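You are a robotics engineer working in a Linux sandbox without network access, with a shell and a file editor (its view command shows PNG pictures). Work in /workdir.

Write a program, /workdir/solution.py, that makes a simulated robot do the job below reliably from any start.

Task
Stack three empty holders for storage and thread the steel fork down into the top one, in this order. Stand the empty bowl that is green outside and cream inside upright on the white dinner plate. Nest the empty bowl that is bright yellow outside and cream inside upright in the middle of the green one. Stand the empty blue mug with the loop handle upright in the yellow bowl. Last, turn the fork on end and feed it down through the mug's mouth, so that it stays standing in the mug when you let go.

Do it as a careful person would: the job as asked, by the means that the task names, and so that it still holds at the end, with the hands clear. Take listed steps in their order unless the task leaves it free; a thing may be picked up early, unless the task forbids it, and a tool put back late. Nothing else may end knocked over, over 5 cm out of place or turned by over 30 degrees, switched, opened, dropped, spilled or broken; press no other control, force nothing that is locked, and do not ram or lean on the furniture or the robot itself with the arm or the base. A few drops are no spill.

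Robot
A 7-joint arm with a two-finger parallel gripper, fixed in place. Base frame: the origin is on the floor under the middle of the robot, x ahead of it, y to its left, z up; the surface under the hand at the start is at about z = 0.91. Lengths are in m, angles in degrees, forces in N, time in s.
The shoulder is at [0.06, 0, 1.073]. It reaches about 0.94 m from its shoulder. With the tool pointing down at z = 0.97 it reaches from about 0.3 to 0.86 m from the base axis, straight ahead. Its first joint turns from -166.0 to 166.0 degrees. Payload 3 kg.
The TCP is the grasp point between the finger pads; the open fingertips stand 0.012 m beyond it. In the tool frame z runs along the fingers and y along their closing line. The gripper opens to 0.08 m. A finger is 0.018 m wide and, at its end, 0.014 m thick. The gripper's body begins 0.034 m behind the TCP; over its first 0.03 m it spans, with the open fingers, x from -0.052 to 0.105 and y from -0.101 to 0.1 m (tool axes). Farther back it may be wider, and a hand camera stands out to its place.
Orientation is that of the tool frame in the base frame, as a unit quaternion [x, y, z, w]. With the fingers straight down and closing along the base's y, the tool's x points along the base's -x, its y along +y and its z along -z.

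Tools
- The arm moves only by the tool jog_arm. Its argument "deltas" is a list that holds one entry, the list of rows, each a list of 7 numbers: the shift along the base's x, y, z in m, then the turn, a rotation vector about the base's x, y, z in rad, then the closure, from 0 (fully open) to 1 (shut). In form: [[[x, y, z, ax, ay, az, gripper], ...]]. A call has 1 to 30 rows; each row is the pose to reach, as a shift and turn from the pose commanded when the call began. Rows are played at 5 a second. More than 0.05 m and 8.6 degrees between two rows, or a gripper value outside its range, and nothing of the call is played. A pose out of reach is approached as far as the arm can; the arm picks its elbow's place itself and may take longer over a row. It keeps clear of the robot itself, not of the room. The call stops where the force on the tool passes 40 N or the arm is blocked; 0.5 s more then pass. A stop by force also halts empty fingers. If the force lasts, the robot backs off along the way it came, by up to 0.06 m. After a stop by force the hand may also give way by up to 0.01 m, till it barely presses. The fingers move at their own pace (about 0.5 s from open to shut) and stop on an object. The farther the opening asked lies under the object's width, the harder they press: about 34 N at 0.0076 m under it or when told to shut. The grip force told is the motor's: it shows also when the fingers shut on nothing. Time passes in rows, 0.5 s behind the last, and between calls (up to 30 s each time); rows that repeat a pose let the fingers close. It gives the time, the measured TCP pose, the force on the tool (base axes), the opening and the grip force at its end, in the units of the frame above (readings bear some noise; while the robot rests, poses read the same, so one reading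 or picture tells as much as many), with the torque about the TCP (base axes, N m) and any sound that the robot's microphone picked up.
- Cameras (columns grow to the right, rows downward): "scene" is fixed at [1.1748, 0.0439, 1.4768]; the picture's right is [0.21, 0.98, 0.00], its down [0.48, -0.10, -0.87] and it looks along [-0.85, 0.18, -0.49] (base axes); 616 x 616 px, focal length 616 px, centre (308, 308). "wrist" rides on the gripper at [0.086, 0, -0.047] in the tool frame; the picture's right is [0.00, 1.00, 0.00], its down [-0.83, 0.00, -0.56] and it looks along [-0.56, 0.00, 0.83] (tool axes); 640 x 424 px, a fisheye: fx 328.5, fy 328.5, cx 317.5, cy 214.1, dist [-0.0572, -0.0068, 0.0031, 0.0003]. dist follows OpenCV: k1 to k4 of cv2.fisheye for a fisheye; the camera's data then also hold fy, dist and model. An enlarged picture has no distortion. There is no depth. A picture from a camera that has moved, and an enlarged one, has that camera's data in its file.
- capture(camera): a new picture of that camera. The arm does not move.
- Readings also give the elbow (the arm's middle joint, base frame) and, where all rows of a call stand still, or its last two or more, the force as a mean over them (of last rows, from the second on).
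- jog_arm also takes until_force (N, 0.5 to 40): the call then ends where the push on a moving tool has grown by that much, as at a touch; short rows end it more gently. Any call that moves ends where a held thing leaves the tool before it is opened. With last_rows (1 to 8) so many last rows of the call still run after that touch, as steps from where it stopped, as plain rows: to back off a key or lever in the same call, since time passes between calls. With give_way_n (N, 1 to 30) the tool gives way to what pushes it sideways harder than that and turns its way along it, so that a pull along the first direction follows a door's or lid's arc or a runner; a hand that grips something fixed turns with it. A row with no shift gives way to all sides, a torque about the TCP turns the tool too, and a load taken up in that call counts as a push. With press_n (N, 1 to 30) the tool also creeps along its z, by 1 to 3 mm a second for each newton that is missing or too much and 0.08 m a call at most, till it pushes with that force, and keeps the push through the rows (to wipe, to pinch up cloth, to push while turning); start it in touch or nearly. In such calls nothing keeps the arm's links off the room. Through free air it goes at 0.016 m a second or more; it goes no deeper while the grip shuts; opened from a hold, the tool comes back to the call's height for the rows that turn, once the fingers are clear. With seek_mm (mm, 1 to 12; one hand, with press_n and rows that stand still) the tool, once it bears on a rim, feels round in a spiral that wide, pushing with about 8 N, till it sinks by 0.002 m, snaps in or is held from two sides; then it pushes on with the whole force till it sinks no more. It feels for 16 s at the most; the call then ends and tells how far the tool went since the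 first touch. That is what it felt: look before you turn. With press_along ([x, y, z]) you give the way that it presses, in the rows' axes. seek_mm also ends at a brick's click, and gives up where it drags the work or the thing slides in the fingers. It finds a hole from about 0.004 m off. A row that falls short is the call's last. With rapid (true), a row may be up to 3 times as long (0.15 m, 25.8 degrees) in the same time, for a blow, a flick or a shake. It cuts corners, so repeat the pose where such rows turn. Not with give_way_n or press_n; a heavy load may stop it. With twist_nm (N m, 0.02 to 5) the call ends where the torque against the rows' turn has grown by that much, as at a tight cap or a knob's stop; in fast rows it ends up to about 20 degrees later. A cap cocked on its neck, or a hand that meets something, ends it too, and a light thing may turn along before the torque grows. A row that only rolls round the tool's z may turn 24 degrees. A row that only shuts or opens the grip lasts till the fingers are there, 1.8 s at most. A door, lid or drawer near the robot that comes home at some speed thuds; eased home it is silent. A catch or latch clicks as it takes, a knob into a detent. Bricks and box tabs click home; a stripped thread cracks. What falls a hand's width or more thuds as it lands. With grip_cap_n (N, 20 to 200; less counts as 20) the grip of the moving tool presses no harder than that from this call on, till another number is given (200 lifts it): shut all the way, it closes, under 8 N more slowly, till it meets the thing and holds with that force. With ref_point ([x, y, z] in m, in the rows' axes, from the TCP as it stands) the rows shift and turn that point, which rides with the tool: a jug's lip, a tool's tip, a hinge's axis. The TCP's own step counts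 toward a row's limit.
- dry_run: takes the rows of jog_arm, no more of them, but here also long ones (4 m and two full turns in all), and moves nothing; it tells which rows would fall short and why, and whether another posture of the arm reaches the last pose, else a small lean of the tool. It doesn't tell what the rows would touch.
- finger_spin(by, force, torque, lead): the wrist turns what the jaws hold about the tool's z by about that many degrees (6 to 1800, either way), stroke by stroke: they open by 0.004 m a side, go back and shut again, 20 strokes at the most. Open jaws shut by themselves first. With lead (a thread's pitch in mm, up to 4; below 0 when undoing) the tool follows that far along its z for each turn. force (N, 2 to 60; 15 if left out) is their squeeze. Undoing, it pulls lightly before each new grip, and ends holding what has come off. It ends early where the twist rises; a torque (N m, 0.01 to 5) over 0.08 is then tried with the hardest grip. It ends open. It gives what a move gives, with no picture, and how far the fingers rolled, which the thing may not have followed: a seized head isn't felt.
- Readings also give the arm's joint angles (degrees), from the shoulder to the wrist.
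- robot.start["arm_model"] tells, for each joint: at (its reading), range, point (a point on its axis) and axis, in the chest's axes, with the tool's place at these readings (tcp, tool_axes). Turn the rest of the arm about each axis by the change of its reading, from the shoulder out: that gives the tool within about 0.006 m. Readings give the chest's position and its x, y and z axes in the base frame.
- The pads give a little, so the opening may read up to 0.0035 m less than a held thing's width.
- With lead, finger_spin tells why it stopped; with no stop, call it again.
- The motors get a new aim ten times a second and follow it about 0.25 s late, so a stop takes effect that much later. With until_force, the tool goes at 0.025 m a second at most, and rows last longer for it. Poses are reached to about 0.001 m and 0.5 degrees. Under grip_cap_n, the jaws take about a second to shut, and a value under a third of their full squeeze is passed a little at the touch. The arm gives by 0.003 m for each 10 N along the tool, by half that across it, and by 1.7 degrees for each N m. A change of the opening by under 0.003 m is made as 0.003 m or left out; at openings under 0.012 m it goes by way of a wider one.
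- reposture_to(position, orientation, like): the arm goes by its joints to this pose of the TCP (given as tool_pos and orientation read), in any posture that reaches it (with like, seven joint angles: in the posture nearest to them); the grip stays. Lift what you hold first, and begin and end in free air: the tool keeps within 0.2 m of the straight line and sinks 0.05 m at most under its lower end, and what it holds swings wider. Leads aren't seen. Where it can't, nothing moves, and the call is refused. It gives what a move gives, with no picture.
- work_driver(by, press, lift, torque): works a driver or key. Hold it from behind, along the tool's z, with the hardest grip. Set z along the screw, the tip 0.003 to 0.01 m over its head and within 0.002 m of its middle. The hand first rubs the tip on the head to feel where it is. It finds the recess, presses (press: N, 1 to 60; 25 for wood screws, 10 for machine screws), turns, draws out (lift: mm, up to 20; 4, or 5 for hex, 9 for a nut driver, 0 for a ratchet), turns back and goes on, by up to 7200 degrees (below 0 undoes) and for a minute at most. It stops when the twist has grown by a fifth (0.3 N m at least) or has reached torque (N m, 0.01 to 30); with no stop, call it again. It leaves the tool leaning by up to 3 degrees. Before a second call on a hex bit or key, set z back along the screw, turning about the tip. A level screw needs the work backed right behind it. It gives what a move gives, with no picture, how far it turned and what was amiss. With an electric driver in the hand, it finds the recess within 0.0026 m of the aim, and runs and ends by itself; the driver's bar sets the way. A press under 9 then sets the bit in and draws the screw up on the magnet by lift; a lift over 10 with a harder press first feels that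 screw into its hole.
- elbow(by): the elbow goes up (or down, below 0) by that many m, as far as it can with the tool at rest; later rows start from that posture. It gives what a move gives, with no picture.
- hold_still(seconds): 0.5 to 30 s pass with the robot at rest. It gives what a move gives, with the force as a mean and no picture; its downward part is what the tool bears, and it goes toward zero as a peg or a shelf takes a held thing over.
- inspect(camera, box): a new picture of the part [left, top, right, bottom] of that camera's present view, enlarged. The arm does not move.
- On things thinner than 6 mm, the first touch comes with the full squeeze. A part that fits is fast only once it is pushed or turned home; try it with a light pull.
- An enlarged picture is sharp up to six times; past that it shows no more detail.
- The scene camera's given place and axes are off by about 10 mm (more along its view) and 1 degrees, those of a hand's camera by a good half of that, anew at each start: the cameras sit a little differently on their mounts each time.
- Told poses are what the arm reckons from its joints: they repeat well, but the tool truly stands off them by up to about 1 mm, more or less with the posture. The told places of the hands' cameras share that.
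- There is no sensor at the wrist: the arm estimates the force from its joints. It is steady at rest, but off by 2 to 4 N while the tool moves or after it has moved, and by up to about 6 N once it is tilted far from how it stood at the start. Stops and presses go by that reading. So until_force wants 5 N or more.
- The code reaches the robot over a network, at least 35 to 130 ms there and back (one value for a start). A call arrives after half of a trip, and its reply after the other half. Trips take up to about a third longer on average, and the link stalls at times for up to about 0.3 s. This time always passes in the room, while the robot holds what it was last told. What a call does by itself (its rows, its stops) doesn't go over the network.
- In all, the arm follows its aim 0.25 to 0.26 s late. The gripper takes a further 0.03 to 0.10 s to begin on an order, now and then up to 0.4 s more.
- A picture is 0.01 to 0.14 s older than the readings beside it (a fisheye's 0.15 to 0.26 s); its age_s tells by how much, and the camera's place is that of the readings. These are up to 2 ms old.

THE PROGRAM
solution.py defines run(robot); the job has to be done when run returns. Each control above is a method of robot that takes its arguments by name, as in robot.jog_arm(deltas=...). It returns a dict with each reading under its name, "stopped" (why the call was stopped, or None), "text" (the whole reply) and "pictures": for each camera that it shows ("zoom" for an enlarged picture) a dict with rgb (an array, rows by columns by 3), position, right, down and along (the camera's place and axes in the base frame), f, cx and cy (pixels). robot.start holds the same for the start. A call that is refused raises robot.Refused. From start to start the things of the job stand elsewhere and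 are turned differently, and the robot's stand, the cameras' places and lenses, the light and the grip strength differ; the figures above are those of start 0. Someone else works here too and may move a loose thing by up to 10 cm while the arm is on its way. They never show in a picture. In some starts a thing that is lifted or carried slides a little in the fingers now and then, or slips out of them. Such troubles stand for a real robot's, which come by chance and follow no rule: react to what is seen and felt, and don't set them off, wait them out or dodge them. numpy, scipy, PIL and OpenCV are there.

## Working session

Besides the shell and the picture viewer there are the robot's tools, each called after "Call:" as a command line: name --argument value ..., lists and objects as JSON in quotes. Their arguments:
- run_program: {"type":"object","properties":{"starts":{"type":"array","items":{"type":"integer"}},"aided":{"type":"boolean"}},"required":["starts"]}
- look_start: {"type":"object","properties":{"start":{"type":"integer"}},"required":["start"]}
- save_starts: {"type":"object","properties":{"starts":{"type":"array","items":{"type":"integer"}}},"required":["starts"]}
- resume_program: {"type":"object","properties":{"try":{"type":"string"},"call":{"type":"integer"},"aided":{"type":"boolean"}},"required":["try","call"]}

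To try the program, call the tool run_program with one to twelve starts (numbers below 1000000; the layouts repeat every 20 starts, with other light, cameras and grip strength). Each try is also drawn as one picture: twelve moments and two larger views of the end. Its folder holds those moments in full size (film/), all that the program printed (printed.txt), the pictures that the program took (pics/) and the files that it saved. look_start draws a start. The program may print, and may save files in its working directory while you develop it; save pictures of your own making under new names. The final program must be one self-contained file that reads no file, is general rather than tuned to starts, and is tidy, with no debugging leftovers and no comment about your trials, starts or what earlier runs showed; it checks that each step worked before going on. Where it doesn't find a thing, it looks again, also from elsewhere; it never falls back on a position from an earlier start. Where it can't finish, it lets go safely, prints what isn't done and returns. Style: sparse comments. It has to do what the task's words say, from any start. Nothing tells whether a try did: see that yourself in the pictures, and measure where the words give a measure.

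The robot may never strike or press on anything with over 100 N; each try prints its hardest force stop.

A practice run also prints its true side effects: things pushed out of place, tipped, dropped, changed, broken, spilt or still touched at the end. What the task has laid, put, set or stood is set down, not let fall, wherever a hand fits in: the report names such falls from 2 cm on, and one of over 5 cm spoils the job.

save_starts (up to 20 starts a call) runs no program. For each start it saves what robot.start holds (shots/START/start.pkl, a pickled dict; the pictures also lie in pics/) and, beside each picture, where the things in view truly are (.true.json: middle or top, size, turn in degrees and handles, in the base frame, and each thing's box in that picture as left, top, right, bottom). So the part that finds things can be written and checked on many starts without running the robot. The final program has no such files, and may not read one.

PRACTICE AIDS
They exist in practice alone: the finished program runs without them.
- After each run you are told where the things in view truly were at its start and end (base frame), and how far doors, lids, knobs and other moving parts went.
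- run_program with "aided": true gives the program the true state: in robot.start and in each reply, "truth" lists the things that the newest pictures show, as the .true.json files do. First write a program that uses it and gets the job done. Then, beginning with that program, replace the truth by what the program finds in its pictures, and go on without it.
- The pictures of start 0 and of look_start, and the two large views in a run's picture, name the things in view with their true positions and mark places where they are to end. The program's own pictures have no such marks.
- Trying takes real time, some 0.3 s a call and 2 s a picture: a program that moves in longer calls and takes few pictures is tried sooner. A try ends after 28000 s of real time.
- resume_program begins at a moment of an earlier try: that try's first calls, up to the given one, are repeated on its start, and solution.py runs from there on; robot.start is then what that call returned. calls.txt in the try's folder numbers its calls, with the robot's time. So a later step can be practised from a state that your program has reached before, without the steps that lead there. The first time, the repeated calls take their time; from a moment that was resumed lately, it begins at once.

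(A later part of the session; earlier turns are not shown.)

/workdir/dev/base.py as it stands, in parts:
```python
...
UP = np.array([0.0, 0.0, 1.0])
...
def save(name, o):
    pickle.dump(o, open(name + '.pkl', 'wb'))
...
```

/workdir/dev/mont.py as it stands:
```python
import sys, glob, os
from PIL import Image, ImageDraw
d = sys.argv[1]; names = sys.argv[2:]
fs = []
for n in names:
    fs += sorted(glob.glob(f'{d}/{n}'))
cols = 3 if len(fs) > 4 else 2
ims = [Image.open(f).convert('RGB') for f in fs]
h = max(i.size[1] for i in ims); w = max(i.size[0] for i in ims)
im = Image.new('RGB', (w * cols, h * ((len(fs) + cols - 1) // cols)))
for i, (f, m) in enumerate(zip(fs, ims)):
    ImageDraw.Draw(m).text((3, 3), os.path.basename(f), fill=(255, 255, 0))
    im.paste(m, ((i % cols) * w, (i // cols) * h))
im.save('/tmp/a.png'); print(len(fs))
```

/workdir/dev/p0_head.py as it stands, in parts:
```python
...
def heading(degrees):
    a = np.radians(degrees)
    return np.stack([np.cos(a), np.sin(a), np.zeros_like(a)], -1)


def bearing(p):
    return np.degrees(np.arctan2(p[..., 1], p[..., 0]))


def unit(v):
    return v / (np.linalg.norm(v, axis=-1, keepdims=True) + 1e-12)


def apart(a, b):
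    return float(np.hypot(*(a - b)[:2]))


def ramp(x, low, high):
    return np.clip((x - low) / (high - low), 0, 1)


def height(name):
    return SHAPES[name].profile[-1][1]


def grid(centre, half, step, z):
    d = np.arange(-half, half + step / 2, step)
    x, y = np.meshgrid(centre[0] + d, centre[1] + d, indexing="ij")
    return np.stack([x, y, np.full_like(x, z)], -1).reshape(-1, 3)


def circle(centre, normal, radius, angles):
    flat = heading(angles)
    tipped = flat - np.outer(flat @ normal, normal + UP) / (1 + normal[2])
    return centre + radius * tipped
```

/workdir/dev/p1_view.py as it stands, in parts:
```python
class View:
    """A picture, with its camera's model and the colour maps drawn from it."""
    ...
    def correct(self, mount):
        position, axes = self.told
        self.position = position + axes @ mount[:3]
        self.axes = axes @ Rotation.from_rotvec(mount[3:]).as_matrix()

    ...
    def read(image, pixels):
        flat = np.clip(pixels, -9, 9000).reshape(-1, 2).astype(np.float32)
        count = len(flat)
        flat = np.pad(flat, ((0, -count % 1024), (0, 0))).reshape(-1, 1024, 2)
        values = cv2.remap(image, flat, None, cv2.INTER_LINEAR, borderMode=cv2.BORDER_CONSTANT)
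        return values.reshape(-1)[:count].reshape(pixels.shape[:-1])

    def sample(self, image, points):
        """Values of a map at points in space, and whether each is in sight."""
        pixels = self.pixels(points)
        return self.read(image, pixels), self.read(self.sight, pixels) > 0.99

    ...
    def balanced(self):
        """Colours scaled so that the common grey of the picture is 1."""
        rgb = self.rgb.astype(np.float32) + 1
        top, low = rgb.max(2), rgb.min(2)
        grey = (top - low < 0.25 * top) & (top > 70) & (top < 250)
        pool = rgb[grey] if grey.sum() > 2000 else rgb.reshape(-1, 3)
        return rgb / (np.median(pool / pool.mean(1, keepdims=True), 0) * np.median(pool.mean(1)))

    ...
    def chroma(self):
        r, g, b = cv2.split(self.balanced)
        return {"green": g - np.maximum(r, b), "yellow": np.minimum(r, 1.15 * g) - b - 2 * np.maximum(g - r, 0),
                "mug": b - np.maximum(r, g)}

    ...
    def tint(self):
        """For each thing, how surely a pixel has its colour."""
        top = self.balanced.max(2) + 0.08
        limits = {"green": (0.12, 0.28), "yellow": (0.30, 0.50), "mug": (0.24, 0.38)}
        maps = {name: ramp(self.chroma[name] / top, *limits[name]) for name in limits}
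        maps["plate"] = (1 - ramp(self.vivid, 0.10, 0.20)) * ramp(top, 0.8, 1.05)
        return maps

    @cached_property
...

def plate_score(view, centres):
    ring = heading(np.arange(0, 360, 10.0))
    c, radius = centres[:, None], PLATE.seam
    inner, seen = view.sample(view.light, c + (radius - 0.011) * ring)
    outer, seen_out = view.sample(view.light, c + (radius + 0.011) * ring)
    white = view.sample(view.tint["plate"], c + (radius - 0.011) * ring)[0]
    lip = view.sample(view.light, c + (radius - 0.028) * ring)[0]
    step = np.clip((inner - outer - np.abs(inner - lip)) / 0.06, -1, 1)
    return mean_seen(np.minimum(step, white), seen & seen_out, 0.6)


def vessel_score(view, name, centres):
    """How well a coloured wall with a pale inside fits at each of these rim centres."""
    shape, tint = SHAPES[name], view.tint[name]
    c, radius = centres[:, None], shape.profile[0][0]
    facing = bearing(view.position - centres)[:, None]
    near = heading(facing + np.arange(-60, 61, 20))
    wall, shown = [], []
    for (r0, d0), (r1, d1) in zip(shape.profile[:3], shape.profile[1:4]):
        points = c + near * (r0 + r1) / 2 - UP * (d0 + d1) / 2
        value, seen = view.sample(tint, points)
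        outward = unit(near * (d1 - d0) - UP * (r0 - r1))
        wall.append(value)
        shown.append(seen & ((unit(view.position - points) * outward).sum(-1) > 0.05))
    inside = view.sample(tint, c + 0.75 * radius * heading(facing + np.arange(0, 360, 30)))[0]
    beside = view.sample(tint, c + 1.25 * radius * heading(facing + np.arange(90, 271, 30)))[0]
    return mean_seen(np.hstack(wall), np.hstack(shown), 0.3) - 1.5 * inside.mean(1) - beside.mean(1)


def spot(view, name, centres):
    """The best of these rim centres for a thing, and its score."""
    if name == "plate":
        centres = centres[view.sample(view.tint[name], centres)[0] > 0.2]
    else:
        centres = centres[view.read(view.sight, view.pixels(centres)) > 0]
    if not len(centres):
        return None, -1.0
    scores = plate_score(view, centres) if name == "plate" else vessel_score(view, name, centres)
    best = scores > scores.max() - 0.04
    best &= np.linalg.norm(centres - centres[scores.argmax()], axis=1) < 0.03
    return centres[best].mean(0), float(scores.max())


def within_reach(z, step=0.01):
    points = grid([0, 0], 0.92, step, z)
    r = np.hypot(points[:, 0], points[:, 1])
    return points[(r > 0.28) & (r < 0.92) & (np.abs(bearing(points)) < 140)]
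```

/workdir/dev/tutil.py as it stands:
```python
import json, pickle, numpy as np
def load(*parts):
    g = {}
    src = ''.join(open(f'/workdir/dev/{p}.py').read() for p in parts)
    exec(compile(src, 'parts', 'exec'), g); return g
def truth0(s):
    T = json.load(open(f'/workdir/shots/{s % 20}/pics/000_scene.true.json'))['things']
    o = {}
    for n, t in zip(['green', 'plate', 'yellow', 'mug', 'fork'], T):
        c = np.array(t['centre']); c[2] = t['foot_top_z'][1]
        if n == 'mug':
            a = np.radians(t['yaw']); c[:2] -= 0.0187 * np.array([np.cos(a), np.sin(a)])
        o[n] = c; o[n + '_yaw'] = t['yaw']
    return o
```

```bash
cd /workdir; cat > dev/p2_rim.py <<'EOF'
Edges = namedtuple("Edges", "angles pixels normals")
RIM_ANGLES = np.arange(0, 360, 3.0)


def rim_edges(view, name, centre, normal, reach, hidden=None):
    """Edge pixels within reach (m) of a rim's outline, and the share of the rim that is in sight."""
    radius = SHAPES[name].seam
    points = circle(centre, normal, radius, RIM_ANGLES)
    pixels = view.pixels(points)
    along = unit(view.pixels(circle(centre, normal, radius, RIM_ANGLES + 0.5)) - pixels)
    across = along[:, ::-1] * [1, -1]
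    across *= np.sign(((view.pixels(points + 0.01 * (points - centre)) - pixels) * across).sum(1))[:, None]
    span = np.maximum(reach * view.focal[0] / np.linalg.norm(points - view.position, axis=1), 2.5)
    steps = np.arange(-np.ceil(span.max()) - 3, np.ceil(span.max()) + 3.1, 0.5)
    lines = pixels[:, None] + steps[:, None] * across[:, None]
    image = -view.light if name == "plate" else view.chroma[name] / (view.balanced.max(2) + 0.4)
    values = sum(view.read(image, lines + k * along[:, None]) for k in (-1.5, 0, 1.5)) / 3
    rise = np.zeros_like(values)
    rise[:, 3:-3] = (values[:, 6:] + values[:, 5:-1] - values[:, 1:-5] - values[:, :-6]) / 2
    if name != "plate":
        rise[:, 6:] *= 1 - view.read(view.tint[name], lines)[:, :-6]
    rise[(np.abs(steps) > span[:, None]) | (view.read(view.sight, lines) < 0.99)] = 0
    seen = view.read(view.sight, pixels) > 0.99
    if hidden is not None:
        seen &= ~hidden(points)
    rows, k = np.arange(len(rise)), rise.argmax(1).clip(1, len(steps) - 2)
    before, peak, after = rise[rows, k - 1], rise[rows, k], rise[rows, k + 1]
    shift = steps[k] + 0.25 * (after - before) / np.maximum(2 * peak - before - after, 1e-6)
    good = seen & (peak > 0.025) & (before > 0) & (after > 0)
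    return Edges(RIM_ANGLES[good], (pixels + shift[:, None] * across)[good], across[good]), seen.mean()


def misfit(view, name, centre, normal, edges):
    pixels = view.pixels(circle(centre, normal, SHAPES[name].seam, edges.angles))
    return ((pixels - edges.pixels) * edges.normals).sum(1)


Rim = namedtuple("Rim", "centre normal support edges")


def fit_rim(view, name, centre, normal=UP, free=False, hidden=None, reaches=(0.014, 0.006, 0.003, 0.0015)):
    """Fit a rim to the picture: sideways only, or with its height and tilt free too."""
    def placed(x):
        if not free:
            return centre + np.r_[x, 0], normal
        return centre + x[:3], unit(normal + np.r_[x[3:], 0] / SHAPES[name].seam)

    x = np.zeros(5 if free else 2)
    for reach in reaches:
        edges, in_sight = rim_edges(view, name, *placed(x), reach, hidden)
        if len(edges.angles) < 15:
            return None
        x = least_squares(lambda x: np.r_[misfit(view, name, *placed(x), edges), 30 * x], x,
                          loss="cauchy", f_scale=max(0.7, 200 * reach), x_scale=0.001).x
    tolerance = max(1.2, 0.0007 * view.focal[0] / np.linalg.norm(centre - view.position))
    close = np.abs(misfit(view, name, *placed(x), edges)) < tolerance
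    support = close.sum() / len(RIM_ANGLES) / max(in_sight, 0.4)
    return Rim(*placed(x), support, Edges(*(part[close] for part in edges)))


def calibrate(sightings):
    """The hand camera's error on its mount, from rims that it saw from several sides."""
    names = sorted({name for _, name, _ in sightings})
    start = np.array([np.median([rim.centre for _, n, rim in sightings if n == name], 0) for name in names])

    def errors(x):
        centres = dict(zip(names, start + np.pad(x[6:].reshape(-1, 2), ((0, 0), (0, 1)))))
        for view in {view for view, _, _ in sightings}:
            view.correct(x[:6])
        parts = [misfit(view, name, centres[name], UP, rim.edges) for view, name, rim in sightings]
        return np.concatenate(parts + [x[:3] / 0.006, x[3:6] / 0.012])

    x = np.zeros(6 + 2 * len(names))
    for scale in (3.0, 0.7):
        x = least_squares(errors, x, loss="cauchy", f_scale=scale, x_scale=0.001).x
    return x[:6]


EOF
cat > dev/t2.py <<'EOF'
import sys, time, glob; sys.path.insert(0, 'dev')
from tutil import *
globals().update(load('p0_head', 'p1_view', 'p2_rim'))
def mask_fingers(v):
    v.sight[275:] = 0
for f in sorted(glob.glob('runs/011_*/shots.pkl')):
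    s = int(f.split('start')[1].split('/')[0]); S = pickle.load(open(f, 'rb')); T = truth0(s)
    t0 = time.time(); views = [View(x['pic']) for x in S]
    for v in views: mask_fingers(v)
    mount = np.zeros(6)
    for rnd in range(2):
        sight = []
        if rnd == 0: print('start', s)
        for v in views[:4]:
            v.correct(mount); out = ''
            for n in SHAPES:
                c, sc = spot(v, n, within_reach(COUNTER + height(n)))
                r = fit_rim(v, n, c) if c is not None else None
                if r is None: out += f'| {n} {sc:.2f} none '; continue
                out += f'| {n} {sc:.2f} sup {r.support:.2f} e {apart(r.centre, T[n]) * 1000:5.1f} '
                if sc > 0.4 and r.support > 0.5: sight.append((v, n, r))
            if rnd == 1: print('  ', out)
        mount = calibrate(sight)
    print('   mount', np.round(mount[:3] * 1000, 1), np.round(np.degrees(mount[3:]), 2), round(time.time() - t0, 1))
    out = ''
    for v, x in zip(views[6:], S[6:]):
        v.correct(mount); n = x['tag']
        c, sc = spot(v, n, grid(T[n], 0.12, 0.005, T[n][2])); r = fit_rim(v, n, c); r5 = fit_rim(v, n, c, free=True)
        out += f'| {n} {sc:.2f} e0 {apart(c, T[n]) * 1000:.0f} sup {r.support:.2f} e {apart(r.centre, T[n]) * 1000:.1f} free dz {(r5.centre - T[n])[2] * 1000:.1f} tilt {np.degrees(np.arccos(r5.normal[2])):.1f}'
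    print('   close', out)
EOF
python dev/t2.py
```

```text
start 0
   | plate 0.88 sup 0.95 e   1.7 | green 0.71 sup 0.67 e   2.4 | yellow 0.29 sup 0.70 e   2.0 | mug 0.94 sup 0.75 e   4.4 
   | plate 1.00 sup 1.00 e   1.0 | green 0.00 none | yellow 0.46 none | mug 0.00 none 
   | plate 0.93 sup 1.00 e   1.9 | green 0.16 sup 0.55 e   2.1 | yellow 0.18 sup 0.26 e 221.5 | mug 0.62 sup 0.89 e   2.9 
   | plate 1.00 sup 1.00 e   1.5 | green 0.62 sup 0.66 e   1.5 | yellow 0.28 none | mug 0.34 sup 1.00 e   1.4 
   mount [ 1.2  3.5 -7.9] [ 0.15 -0.85 -0.09] 2.8Traceback (most recent call last):
  File "/workdir/dev/t2.py", line 29, in <module>
    out += f'| {n} {sc:.2f} e0 {apart(c, T[n]) * 1000:.0f} sup {r.support:.2f} e {apart(r.centre, T[n]) * 1000:.1f} free dz {(r5.centre - T[n])[2] * 1000:.1f} tilt {np.degrees(np.arccos(r5.normal[2])):.1f}'
                                                                ^^^^^^^^^
AttributeError: 'NoneType' object has no attribute 'support'
```

```bash
cd /workdir; python dev/mont.py runs/011_start0/pics '0[0-9][1-9]_wrist.png' '0[1-9]0_wrist.png'; python - <<'EOF'
import pickle, glob, numpy as np
from PIL import Image
rows=[]
for s in (0,7,5,6):
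    S=pickle.load(open(f'runs/011_start{s}/shots.pkl','rb'))
    rows.append(np.hstack([S[i]['pic']['rgb'] for i in (1,7,8)]))
Image.fromarray(np.vstack(rows)).save('/tmp/a.png')
EOF
```

```text
9
```

View /tmp/a.png

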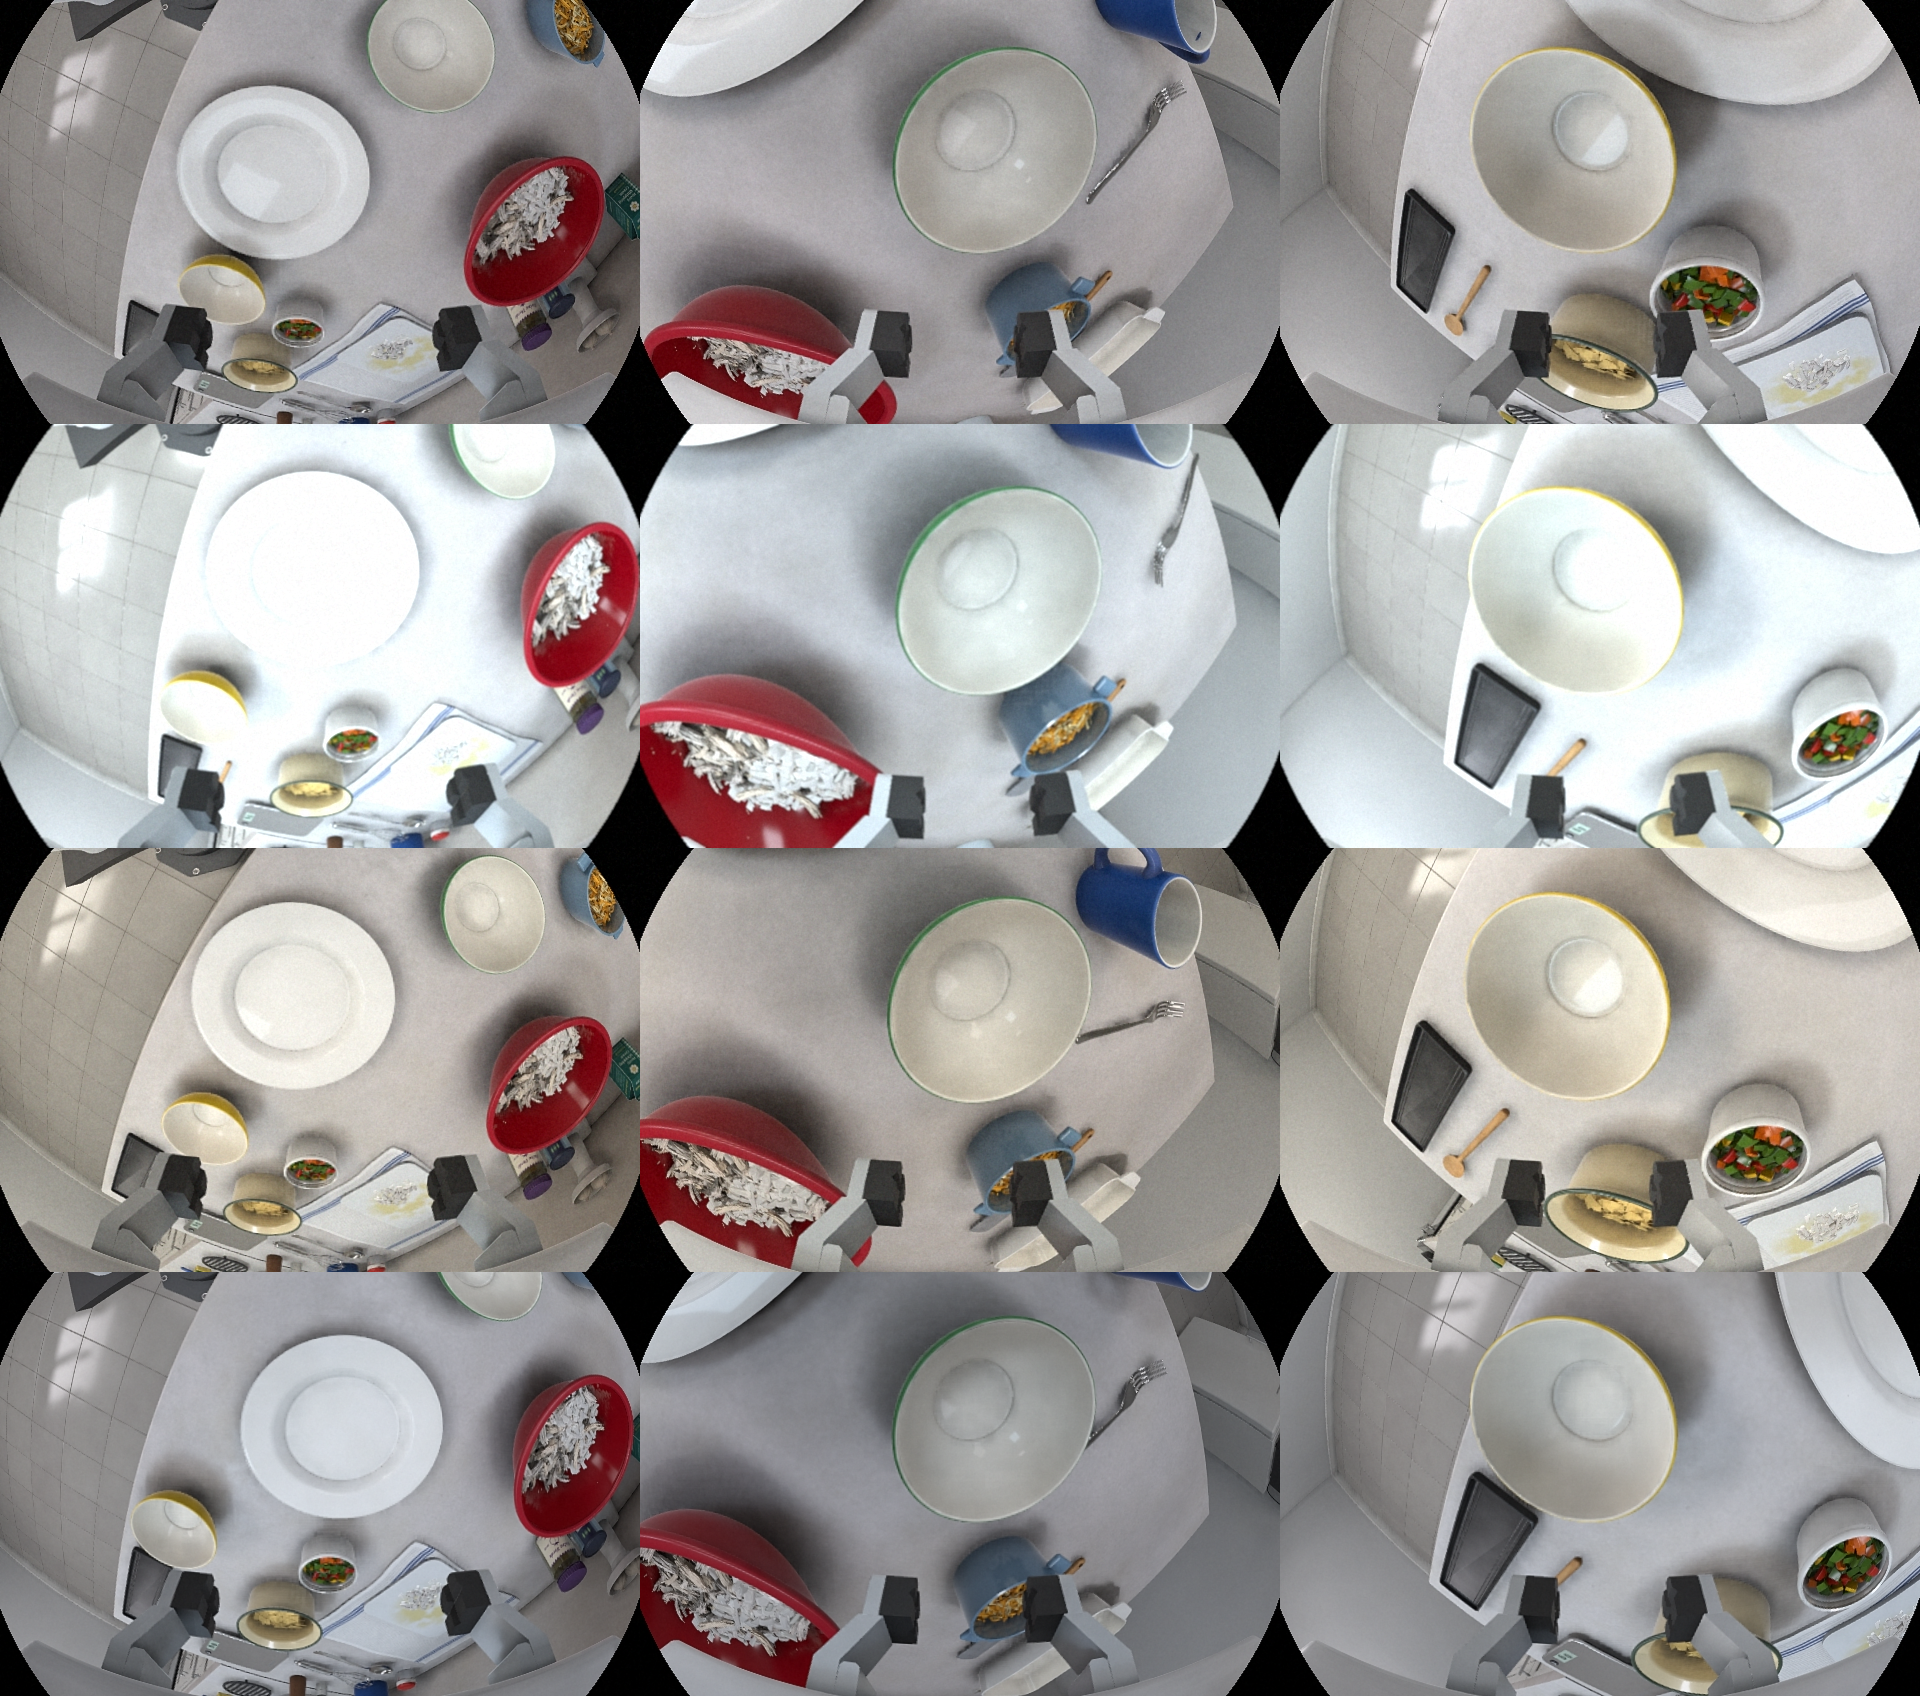

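```bash
cd /workdir; python - <<'EOF'
s=open('dev/p1_view.py').read()
i=s.index('def plate_score'); j=s.index('def vessel_score')
s=s[:i]+s[j:]
i=s.index('def spot'); j=s.index('def within_reach')
s=s[:i]+'''def spot(view, name):
    """Roughly where a slanting view shows a coloured vessel, or None."""
    centres = grid([0, 0], 0.92, 0.01, COUNTER + height(name))
    centres = centres[within_reach(centres) & (view.read(view.sight, view.pixels(centres)) > 0)]
    if not len(centres):
        return None
    scores = vessel_score(view, name, centres)
    return centres[scores.argmax()] if scores.max() > 0.5 else None


def within_reach(points):
    r = np.hypot(points[..., 0], points[..., 1])
    return (r > 0.25) & (r < 0.9) & (np.abs(bearing(points)) < 140)


'''
s=s.replace('''        maps = {name: ramp(self.chroma[name] / top, *limits[name]) for name in limits}
        maps["plate"] = (1 - ramp(self.vivid, 0.10, 0.20)) * ramp(top, 0.8, 1.05)
        return maps
''','''        return {name: ramp(self.chroma[name] / top, *limits[name]) for name in limits}

    @cached_property
    def rising(self):
        """For each thing, a map that steps up outwards across its rim."""
        top = self.balanced.max(2) + 0.4
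        return {"plate": -0.6 * self.light, **{name: c / top for name, c in self.chroma.items()}}
''')
s=s.replace('''"green": g - np.maximum(r, b), "yellow": np.minimum(r, 1.15 * g) - b - 2 * np.maximum(g - r, 0),
                "mug": b - np.maximum(r, g)}''','''"green": g - 0.7 * r - 0.3 * b - np.maximum(b - g, 0),
                "yellow": (r + g) / 2 - b - 2 * np.maximum(g - 1.05 * r, 0) - 2 * np.maximum(r - 1.25 * g, 0),
                "mug": b - (r + g) / 2 - np.maximum(g - b, 0) - 0.5 * np.maximum(g - r, 0)}''')
open('dev/p1_view.py','w').write(s)
s=open('dev/p2_rim.py').read()
s=s.replace('''    image = -view.light if name == "plate" else view.chroma[name] / (view.balanced.max(2) + 0.4)
    values = sum(view.read(image, lines + k * along[:, None]) for k in (-1.5, 0, 1.5)) / 3
''','''    values = sum(view.read(view.rising[name], lines + k * along[:, None]) for k in range(-2, 3)) / 5
''').replace('peak > 0.025','peak > 0.012')
s=s.replace('def calibrate','''def ring_peaks(view, name, around, half, hidden=None, count=3):
    """Places in a level square where edges of the thing's colour form a ring of its size."""
    radius = SHAPES[name].seam
    cell = float(np.clip(1.4 * abs(view.position[2] - around[2]) / view.focal[0], 0.001, 0.0025))
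    points = grid(around, half + radius + 0.01, cell, around[2])
    points = points.reshape(2 * [round(len(points) ** 0.5)] + [3])
    flat, seen = view.sample(view.rising[name], points)
    if hidden is not None:
        seen &= ~hidden(points)
    seen = cv2.erode(seen.astype(np.uint8), np.ones((7, 7)))
    flat = cv2.GaussianBlur(flat, (0, 0), 1.2)
    dx, dy = cv2.Sobel(flat, -1, 0, 1) / 8, cv2.Sobel(flat, -1, 1, 0) / 8
    size = np.hypot(dx, dy) + 1e-9
    strength = ramp(size, 0.002, 0.012) * seen
    slack = cv2.getStructuringElement(cv2.MORPH_ELLIPSE, 2 * (2 * round(0.0025 / cell) + 1,))
    m = round(radius / cell) + 1
    inner = points[m:-m, m:-m]
    n, votes, chances = len(inner), 0, 0
    for x, y, _ in heading(np.arange(0, 360, 7.5)):
        i, j = m + round(x * radius / cell), m + round(y * radius / cell)
        part = np.s_[i:i + n, j:j + n]
        votes += cv2.dilate(strength[part] * ramp((dx[part] * x + dy[part] * y) / size[part], 0.85, 0.96), slack)
        chances += seen[part]
    score = cv2.GaussianBlur((votes / np.maximum(chances, 28) * within_reach(inner)).astype(np.float32), (0, 0), 1.5)
    peaks = []
    while len(peaks) < count and score.max() > 0.25:
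        peaks.append(inner[np.unravel_index(score.argmax(), score.shape)])
        score[np.linalg.norm(inner - peaks[-1], axis=2) < 0.015] = 0
    return peaks


def looks_right(view, name, rim):
    """A pale inside, and for a vessel some of its colour on the rim."""
    radius = SHAPES[name].seam
    vivid, seen = view.sample(view.vivid, circle(rim.centre, rim.normal, 0.85 * radius, RIM_ANGLES))
    if not seen.any() or np.percentile(vivid[seen], 35) > 0.22:
        return False
    if name == "plate":
        return True
    lines = rim.edges.pixels[:, None] + np.arange(0, 4.0)[:, None] * rim.edges.normals[:, None]
    return len(lines) > 0 and np.percentile(view.read(view.tint[name], lines).max(1), 90) > 0.4


def find_rim(view, name, around, half, hidden=None):
    """The upright rim of a thing, level with the given point and near it, or None."""
    fits = [fit_rim(view, name, peak, hidden=hidden, reaches=(0.006, 0.003, 0.0015))
            for peak in ring_peaks(view, name, around, half, hidden)]
    fits = [rim for rim in fits if rim and rim.support > 0.5 and looks_right(view, name, rim)]
    return max(fits, key=lambda rim: rim.support * len(rim.edges.angles), default=None)


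def calibrate''')
open('dev/p2_rim.py','w').write(s)
EOF
cat > dev/t2.py <<'EOF'
import sys, time, glob; sys.path.insert(0, 'dev')
from tutil import *
globals().update(load('p0_head', 'p1_view', 'p2_rim'))
def mask_fingers(v):
    v.sight[275:] = 0
mounts = {}
for f in sorted(glob.glob('runs/011_*/shots.pkl')):
    s = int(f.split('start')[1].split('/')[0]); S = pickle.load(open(f, 'rb')); T = truth0(s)
    t0 = time.time(); views = [View(x['pic']) for x in S]
    for v in views: mask_fingers(v)
    mount = np.zeros(6); print('start', s)
    sight = []
    for v in views[:4]:
        out = ''
        for n in SHAPES:
            r = find_rim(v, n, np.r_[(v.position + 0.4 * v.axes[:, 2])[:2], COUNTER + height(n)], 0.45)
            if r is None: out += f'| {n} none '; continue
            out += f'| {n} sup {r.support:.2f} n {len(r.edges.angles)} e {apart(r.centre, T[n]) * 1000:5.1f} '
            sight.append((v, n, r))
        print('  ', out)
    mount = calibrate(sight)
    for v in views: v.correct(mount)
    sight = [(v, n, fit_rim(v, n, r.centre)) for v, n, r in sight]
    mount = calibrate([x for x in sight if x[2]]); mounts[s] = mount
    print('   mount', np.round(mount[:3] * 1000, 1), np.round(np.degrees(mount[3:]), 2), round(time.time() - t0, 1))
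    out = ''
    for v, x in zip(views[6:], S[6:]):
        v.correct(mount); n = x['tag']
        r = find_rim(v, n, T[n], 0.13)
        if r is None: out += f'| {n} none'; continue
        r5 = fit_rim(v, n, r.centre, free=True)
        out += f'| {n} sup {r.support:.2f} e {apart(r.centre, T[n]) * 1000:.1f} free dz {(r5.centre - T[n])[2] * 1000:.1f} tilt {np.degrees(np.arccos(r5.normal[2])):.1f}'
    print('   close', out)
pickle.dump(mounts, open('dev/mounts.pkl', 'wb'))
EOF
python dev/t2.py; cat > dev/t1.py <<'EOF'
import sys, time; sys.path.insert(0, 'dev')
from tutil import *
globals().update(load('p0_head', 'p1_view'))
out = ''
for s in map(int, sys.argv[1:]):
    d = pickle.load(open(f'shots/{s}/start.pkl', 'rb')); T = truth0(s)
    v = View(d['pictures']['scene'])
    out += f' {s}:' + '/'.join('None' if (c := spot(v, n)) is None else f'{apart(c, T[n]) * 100:.0f}' for n in ('green', 'yellow', 'mug'))
print(out)
EOF
python dev/t1.py $(seq 0 59)
```

```text
start 0
   | plate sup 0.67 n 80 e   3.3 | green sup 0.76 n 42 e   2.2 | yellow none | mug sup 0.82 n 99 e   2.6 
   | plate none | green none | yellow none | mug none 
   | plate sup 0.62 n 41 e   5.3 | green none | yellow none | mug sup 0.82 n 99 e   1.3 
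   | plate sup 0.61 n 47 e  19.6 | green none | yellow none | mug sup 0.53 n 64 e   9.1 
   mount [ 0.5  3.7 -7.3] [ 0.15 -0.78 -0.14] 5.1
   close | mug sup 0.92 e 2.1 free dz 1.6 tilt 0.9| green sup 0.76 e 1.2 free dz -0.3 tilt 0.2| yellow sup 0.82 e 1.4 free dz -0.2 tilt 1.0
start 1
   | plate sup 0.99 n 70 e   6.1 | green none | yellow sup 0.60 n 72 e   5.5 | mug sup 0.99 n 73 e   7.4 
   | plate sup 1.00 n 120 e   4.0 | green sup 0.62 n 75 e   1.8 | yellow none | mug none 
   | plate sup 0.93 n 78 e   5.0 | green sup 0.53 n 63 e   4.5 | yellow none | mug sup 0.97 n 117 e   4.3 
   | plate sup 1.00 n 56 e   9.2 | green none | yellow none | mug sup 0.93 n 112 e   3.8 
   mount [-2.4  0.7  2. ] [-0.4   0.48 -0.41] 5.0
   close | mug sup 0.72 e 1.7 free dz 2.9 tilt 1.5| green sup 0.67 e 0.7 free dz 0.6 tilt 0.4| yellow sup 0.80 e 0.7 free dz 0.2 tilt 0.7
start 3
   | plate sup 0.77 n 77 e   1.1 | green none | yellow none | mug sup 0.82 n 99 e   2.9 
   | plate none | green sup 0.71 n 49 e   2.9 | yellow sup 0.64 n 44 e   7.2 | mug none 
   | plate sup 0.56 n 48 e   1.7 | green sup 0.67 n 46 e   1.3 | yellow none | mug sup 0.68 n 81 e   2.2 
   | plate sup 0.73 n 64 e   7.7 | green sup 0.55 n 47 e   2.5 | yellow none | mug sup 0.53 n 63 e   5.6 
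   mount [ 0.5  3.3 -7.5] [ 0.35 -0.25 -0.13] 5.0
   close | mug sup 0.92 e 2.0 free dz 2.3 tilt 0.9| green sup 0.76 e 1.3 free dz 1.0 tilt 1.2| yellow sup 0.80 e 1.6 free dz -0.5 tilt 0.1
start 4
   | plate none | green none | yellow none | mug sup 0.97 n 116 e  15.5 
   | plate none | green sup 0.78 n 67 e   5.2 | yellow sup 0.89 n 56 e   5.6 | mug none 
   | plate sup 0.73 n 51 e   5.9 | green sup 0.75 n 82 e   4.6 | yellow none | mug sup 0.93 n 112 e   2.7 
   | plate sup 0.87 n 74 e   9.4 | green sup 1.00 n 62 e   4.3 | yellow none | mug sup 1.00 n 120 e   4.9 
   mount [ 1.3  3.4 10.2] [ 0.22 -0.01 -0.43] 4.9
   close | mug sup 0.53 e 2.1 free dz 3.8 tilt 0.8| green sup 0.77 e 2.1 free dz 3.2 tilt 3.4| yellow sup 0.63 e 2.6 free dz 1.1 tilt 0.6
start 5
   | plate sup 0.60 n 58 e   6.2 | green none | yellow none | mug sup 0.92 n 69 e  17.1 
   | plate none | green none | yellow sup 0.85 n 41 e   8.7 | mug none 
   | plate sup 0.76 n 57 e   2.3 | green none | yellow none | mug sup 0.52 n 62 e   9.0 
   | plate sup 0.87 n 69 e   6.5 | green sup 0.83 n 43 e   4.7 | yellow sup 0.69 n 33 e  18.3 | mug sup 0.52 n 62 e   1.9 
   mount [ 0.4  2.  -7.4] [-0.23  0.24 -0.36] 4.7
   close | mug sup 0.94 e 0.4 free dz 1.6 tilt 0.3| green sup 0.72 e 1.7 free dz 0.9 tilt 0.5| yellow sup 0.78 e 2.2 free dz -0.0 tilt 0.5
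start 6
   | plate sup 0.82 n 61 e   4.7 | green sup 0.67 n 32 e  10.4 | yellow none | mug sup 0.84 n 101 e   4.6 
   | plate none | green sup 0.91 n 48 e   2.6 | yellow sup 0.64 n 44 e  15.3 | mug none 
   | plate sup 0.51 n 43 e   8.0 | green none | yellow none | mug sup 0.73 n 88 e   1.5 
   | plate sup 0.89 n 58 e  14.6 | green sup 0.56 n 48 e   6.3 | yellow none | mug sup 0.56 n 67 e  10.1 
   mount [-4.8  4.8 -7.2] [-0.01 -0.15 -0.14] 4.7
   close | mug sup 0.83 e 2.0 free dz 3.5 tilt 1.9| green sup 0.77 e 0.6 free dz 1.0 tilt 0.9| yellow sup 0.90 e 1.1 free dz -0.5 tilt 0.7
start 7
   | plate sup 0.62 n 54 e  18.0 | green none | yellow none | mug sup 0.82 n 98 e  22.7 
   | plate none | green sup 0.93 n 66 e  17.8 | yellow sup 0.79 n 38 e  15.7 | mug none 
   | plate sup 0.66 n 59 e  18.8 | green sup 0.97 n 61 e  17.5 | yellow none | mug sup 0.98 n 118 e  16.7 
   | plate sup 0.63 n 47 e  13.8 | green sup 0.87 n 71 e  17.9 | yellow none | mug sup 0.90 n 108 e  14.5 
   mount [-5.9 -9.9 -2.9] [ 0.35  0.17 -0.17] 4.8
   close | mug sup 0.78 e 1.0 free dz 1.2 tilt 1.4| green sup 0.76 e 1.1 free dz 0.1 tilt 0.8| yellow sup 0.68 e 2.8 free dz -0.7 tilt 0.5
start 8
   | plate sup 1.00 n 102 e   3.8 | green sup 0.73 n 46 e   3.3 | yellow sup 0.56 n 67 e   4.4 | mug sup 0.85 n 102 e   4.4 
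   | plate sup 1.00 n 120 e   7.9 | green none | yellow none | mug none 
   | plate sup 1.00 n 74 e   5.3 | green none | yellow none | mug sup 1.00 n 120 e   3.5 
   | plate sup 0.91 n 74 e   9.6 | green sup 0.53 n 64 e   8.3 | yellow none | mug sup 0.84 n 101 e   9.1 
   mount [2.1 5.  1.6] [-0.01  0.11 -0.46] 4.8
   close | mug sup 0.88 e 2.0 free dz 2.1 tilt 0.1| green sup 0.75 e 1.6 free dz 0.9 tilt 0.5| yellow sup 0.83 e 3.6 free dz -0.0 tilt 0.5
 0:3/2/3 1:4/5/3 2:3/4/2 3:1/0/1 4:4/7/4 5:1/2/2 6:0/1/1 7:2/2/2 8:2/3/1 9:1/1/1 10:2/2/2 11:2/2/1 12:6/12/6 13:4/1/3 14:1/1/1 15:2/0/2 16:1/3/1 17:3/3/3 18:3/7/4 19:1/3/1 20:1/1/1 21:2/2/1 22:4/9/4 23:1/2/1 24:5/10/5 25:2/2/2 26:1/2/1 27:5/6/8 28:1/2/1 29:7/3/9 30:1/5/2 31:1/1/1 32:3/6/1 33:1/4/1 34:1/4/3 35:3/5/3 36:1/1/1 37:0/2/0 38:1/2/1 39:3/3/2 40:3/6/3 41:3/6/2 42:4/8/4 43:3/3/3 44:1/2/0 45:2/2/2 46:3/5/3 47:1/1/1 48:5/9/9 49:3/6/4 50:2/1/2 51:2/1/1 52:2/6/3 53:4/2/4 54:2/4/3 55:4/9/5 56:3/1/3 57:6/4/9 58:1/2/2 59:3/3/4
```

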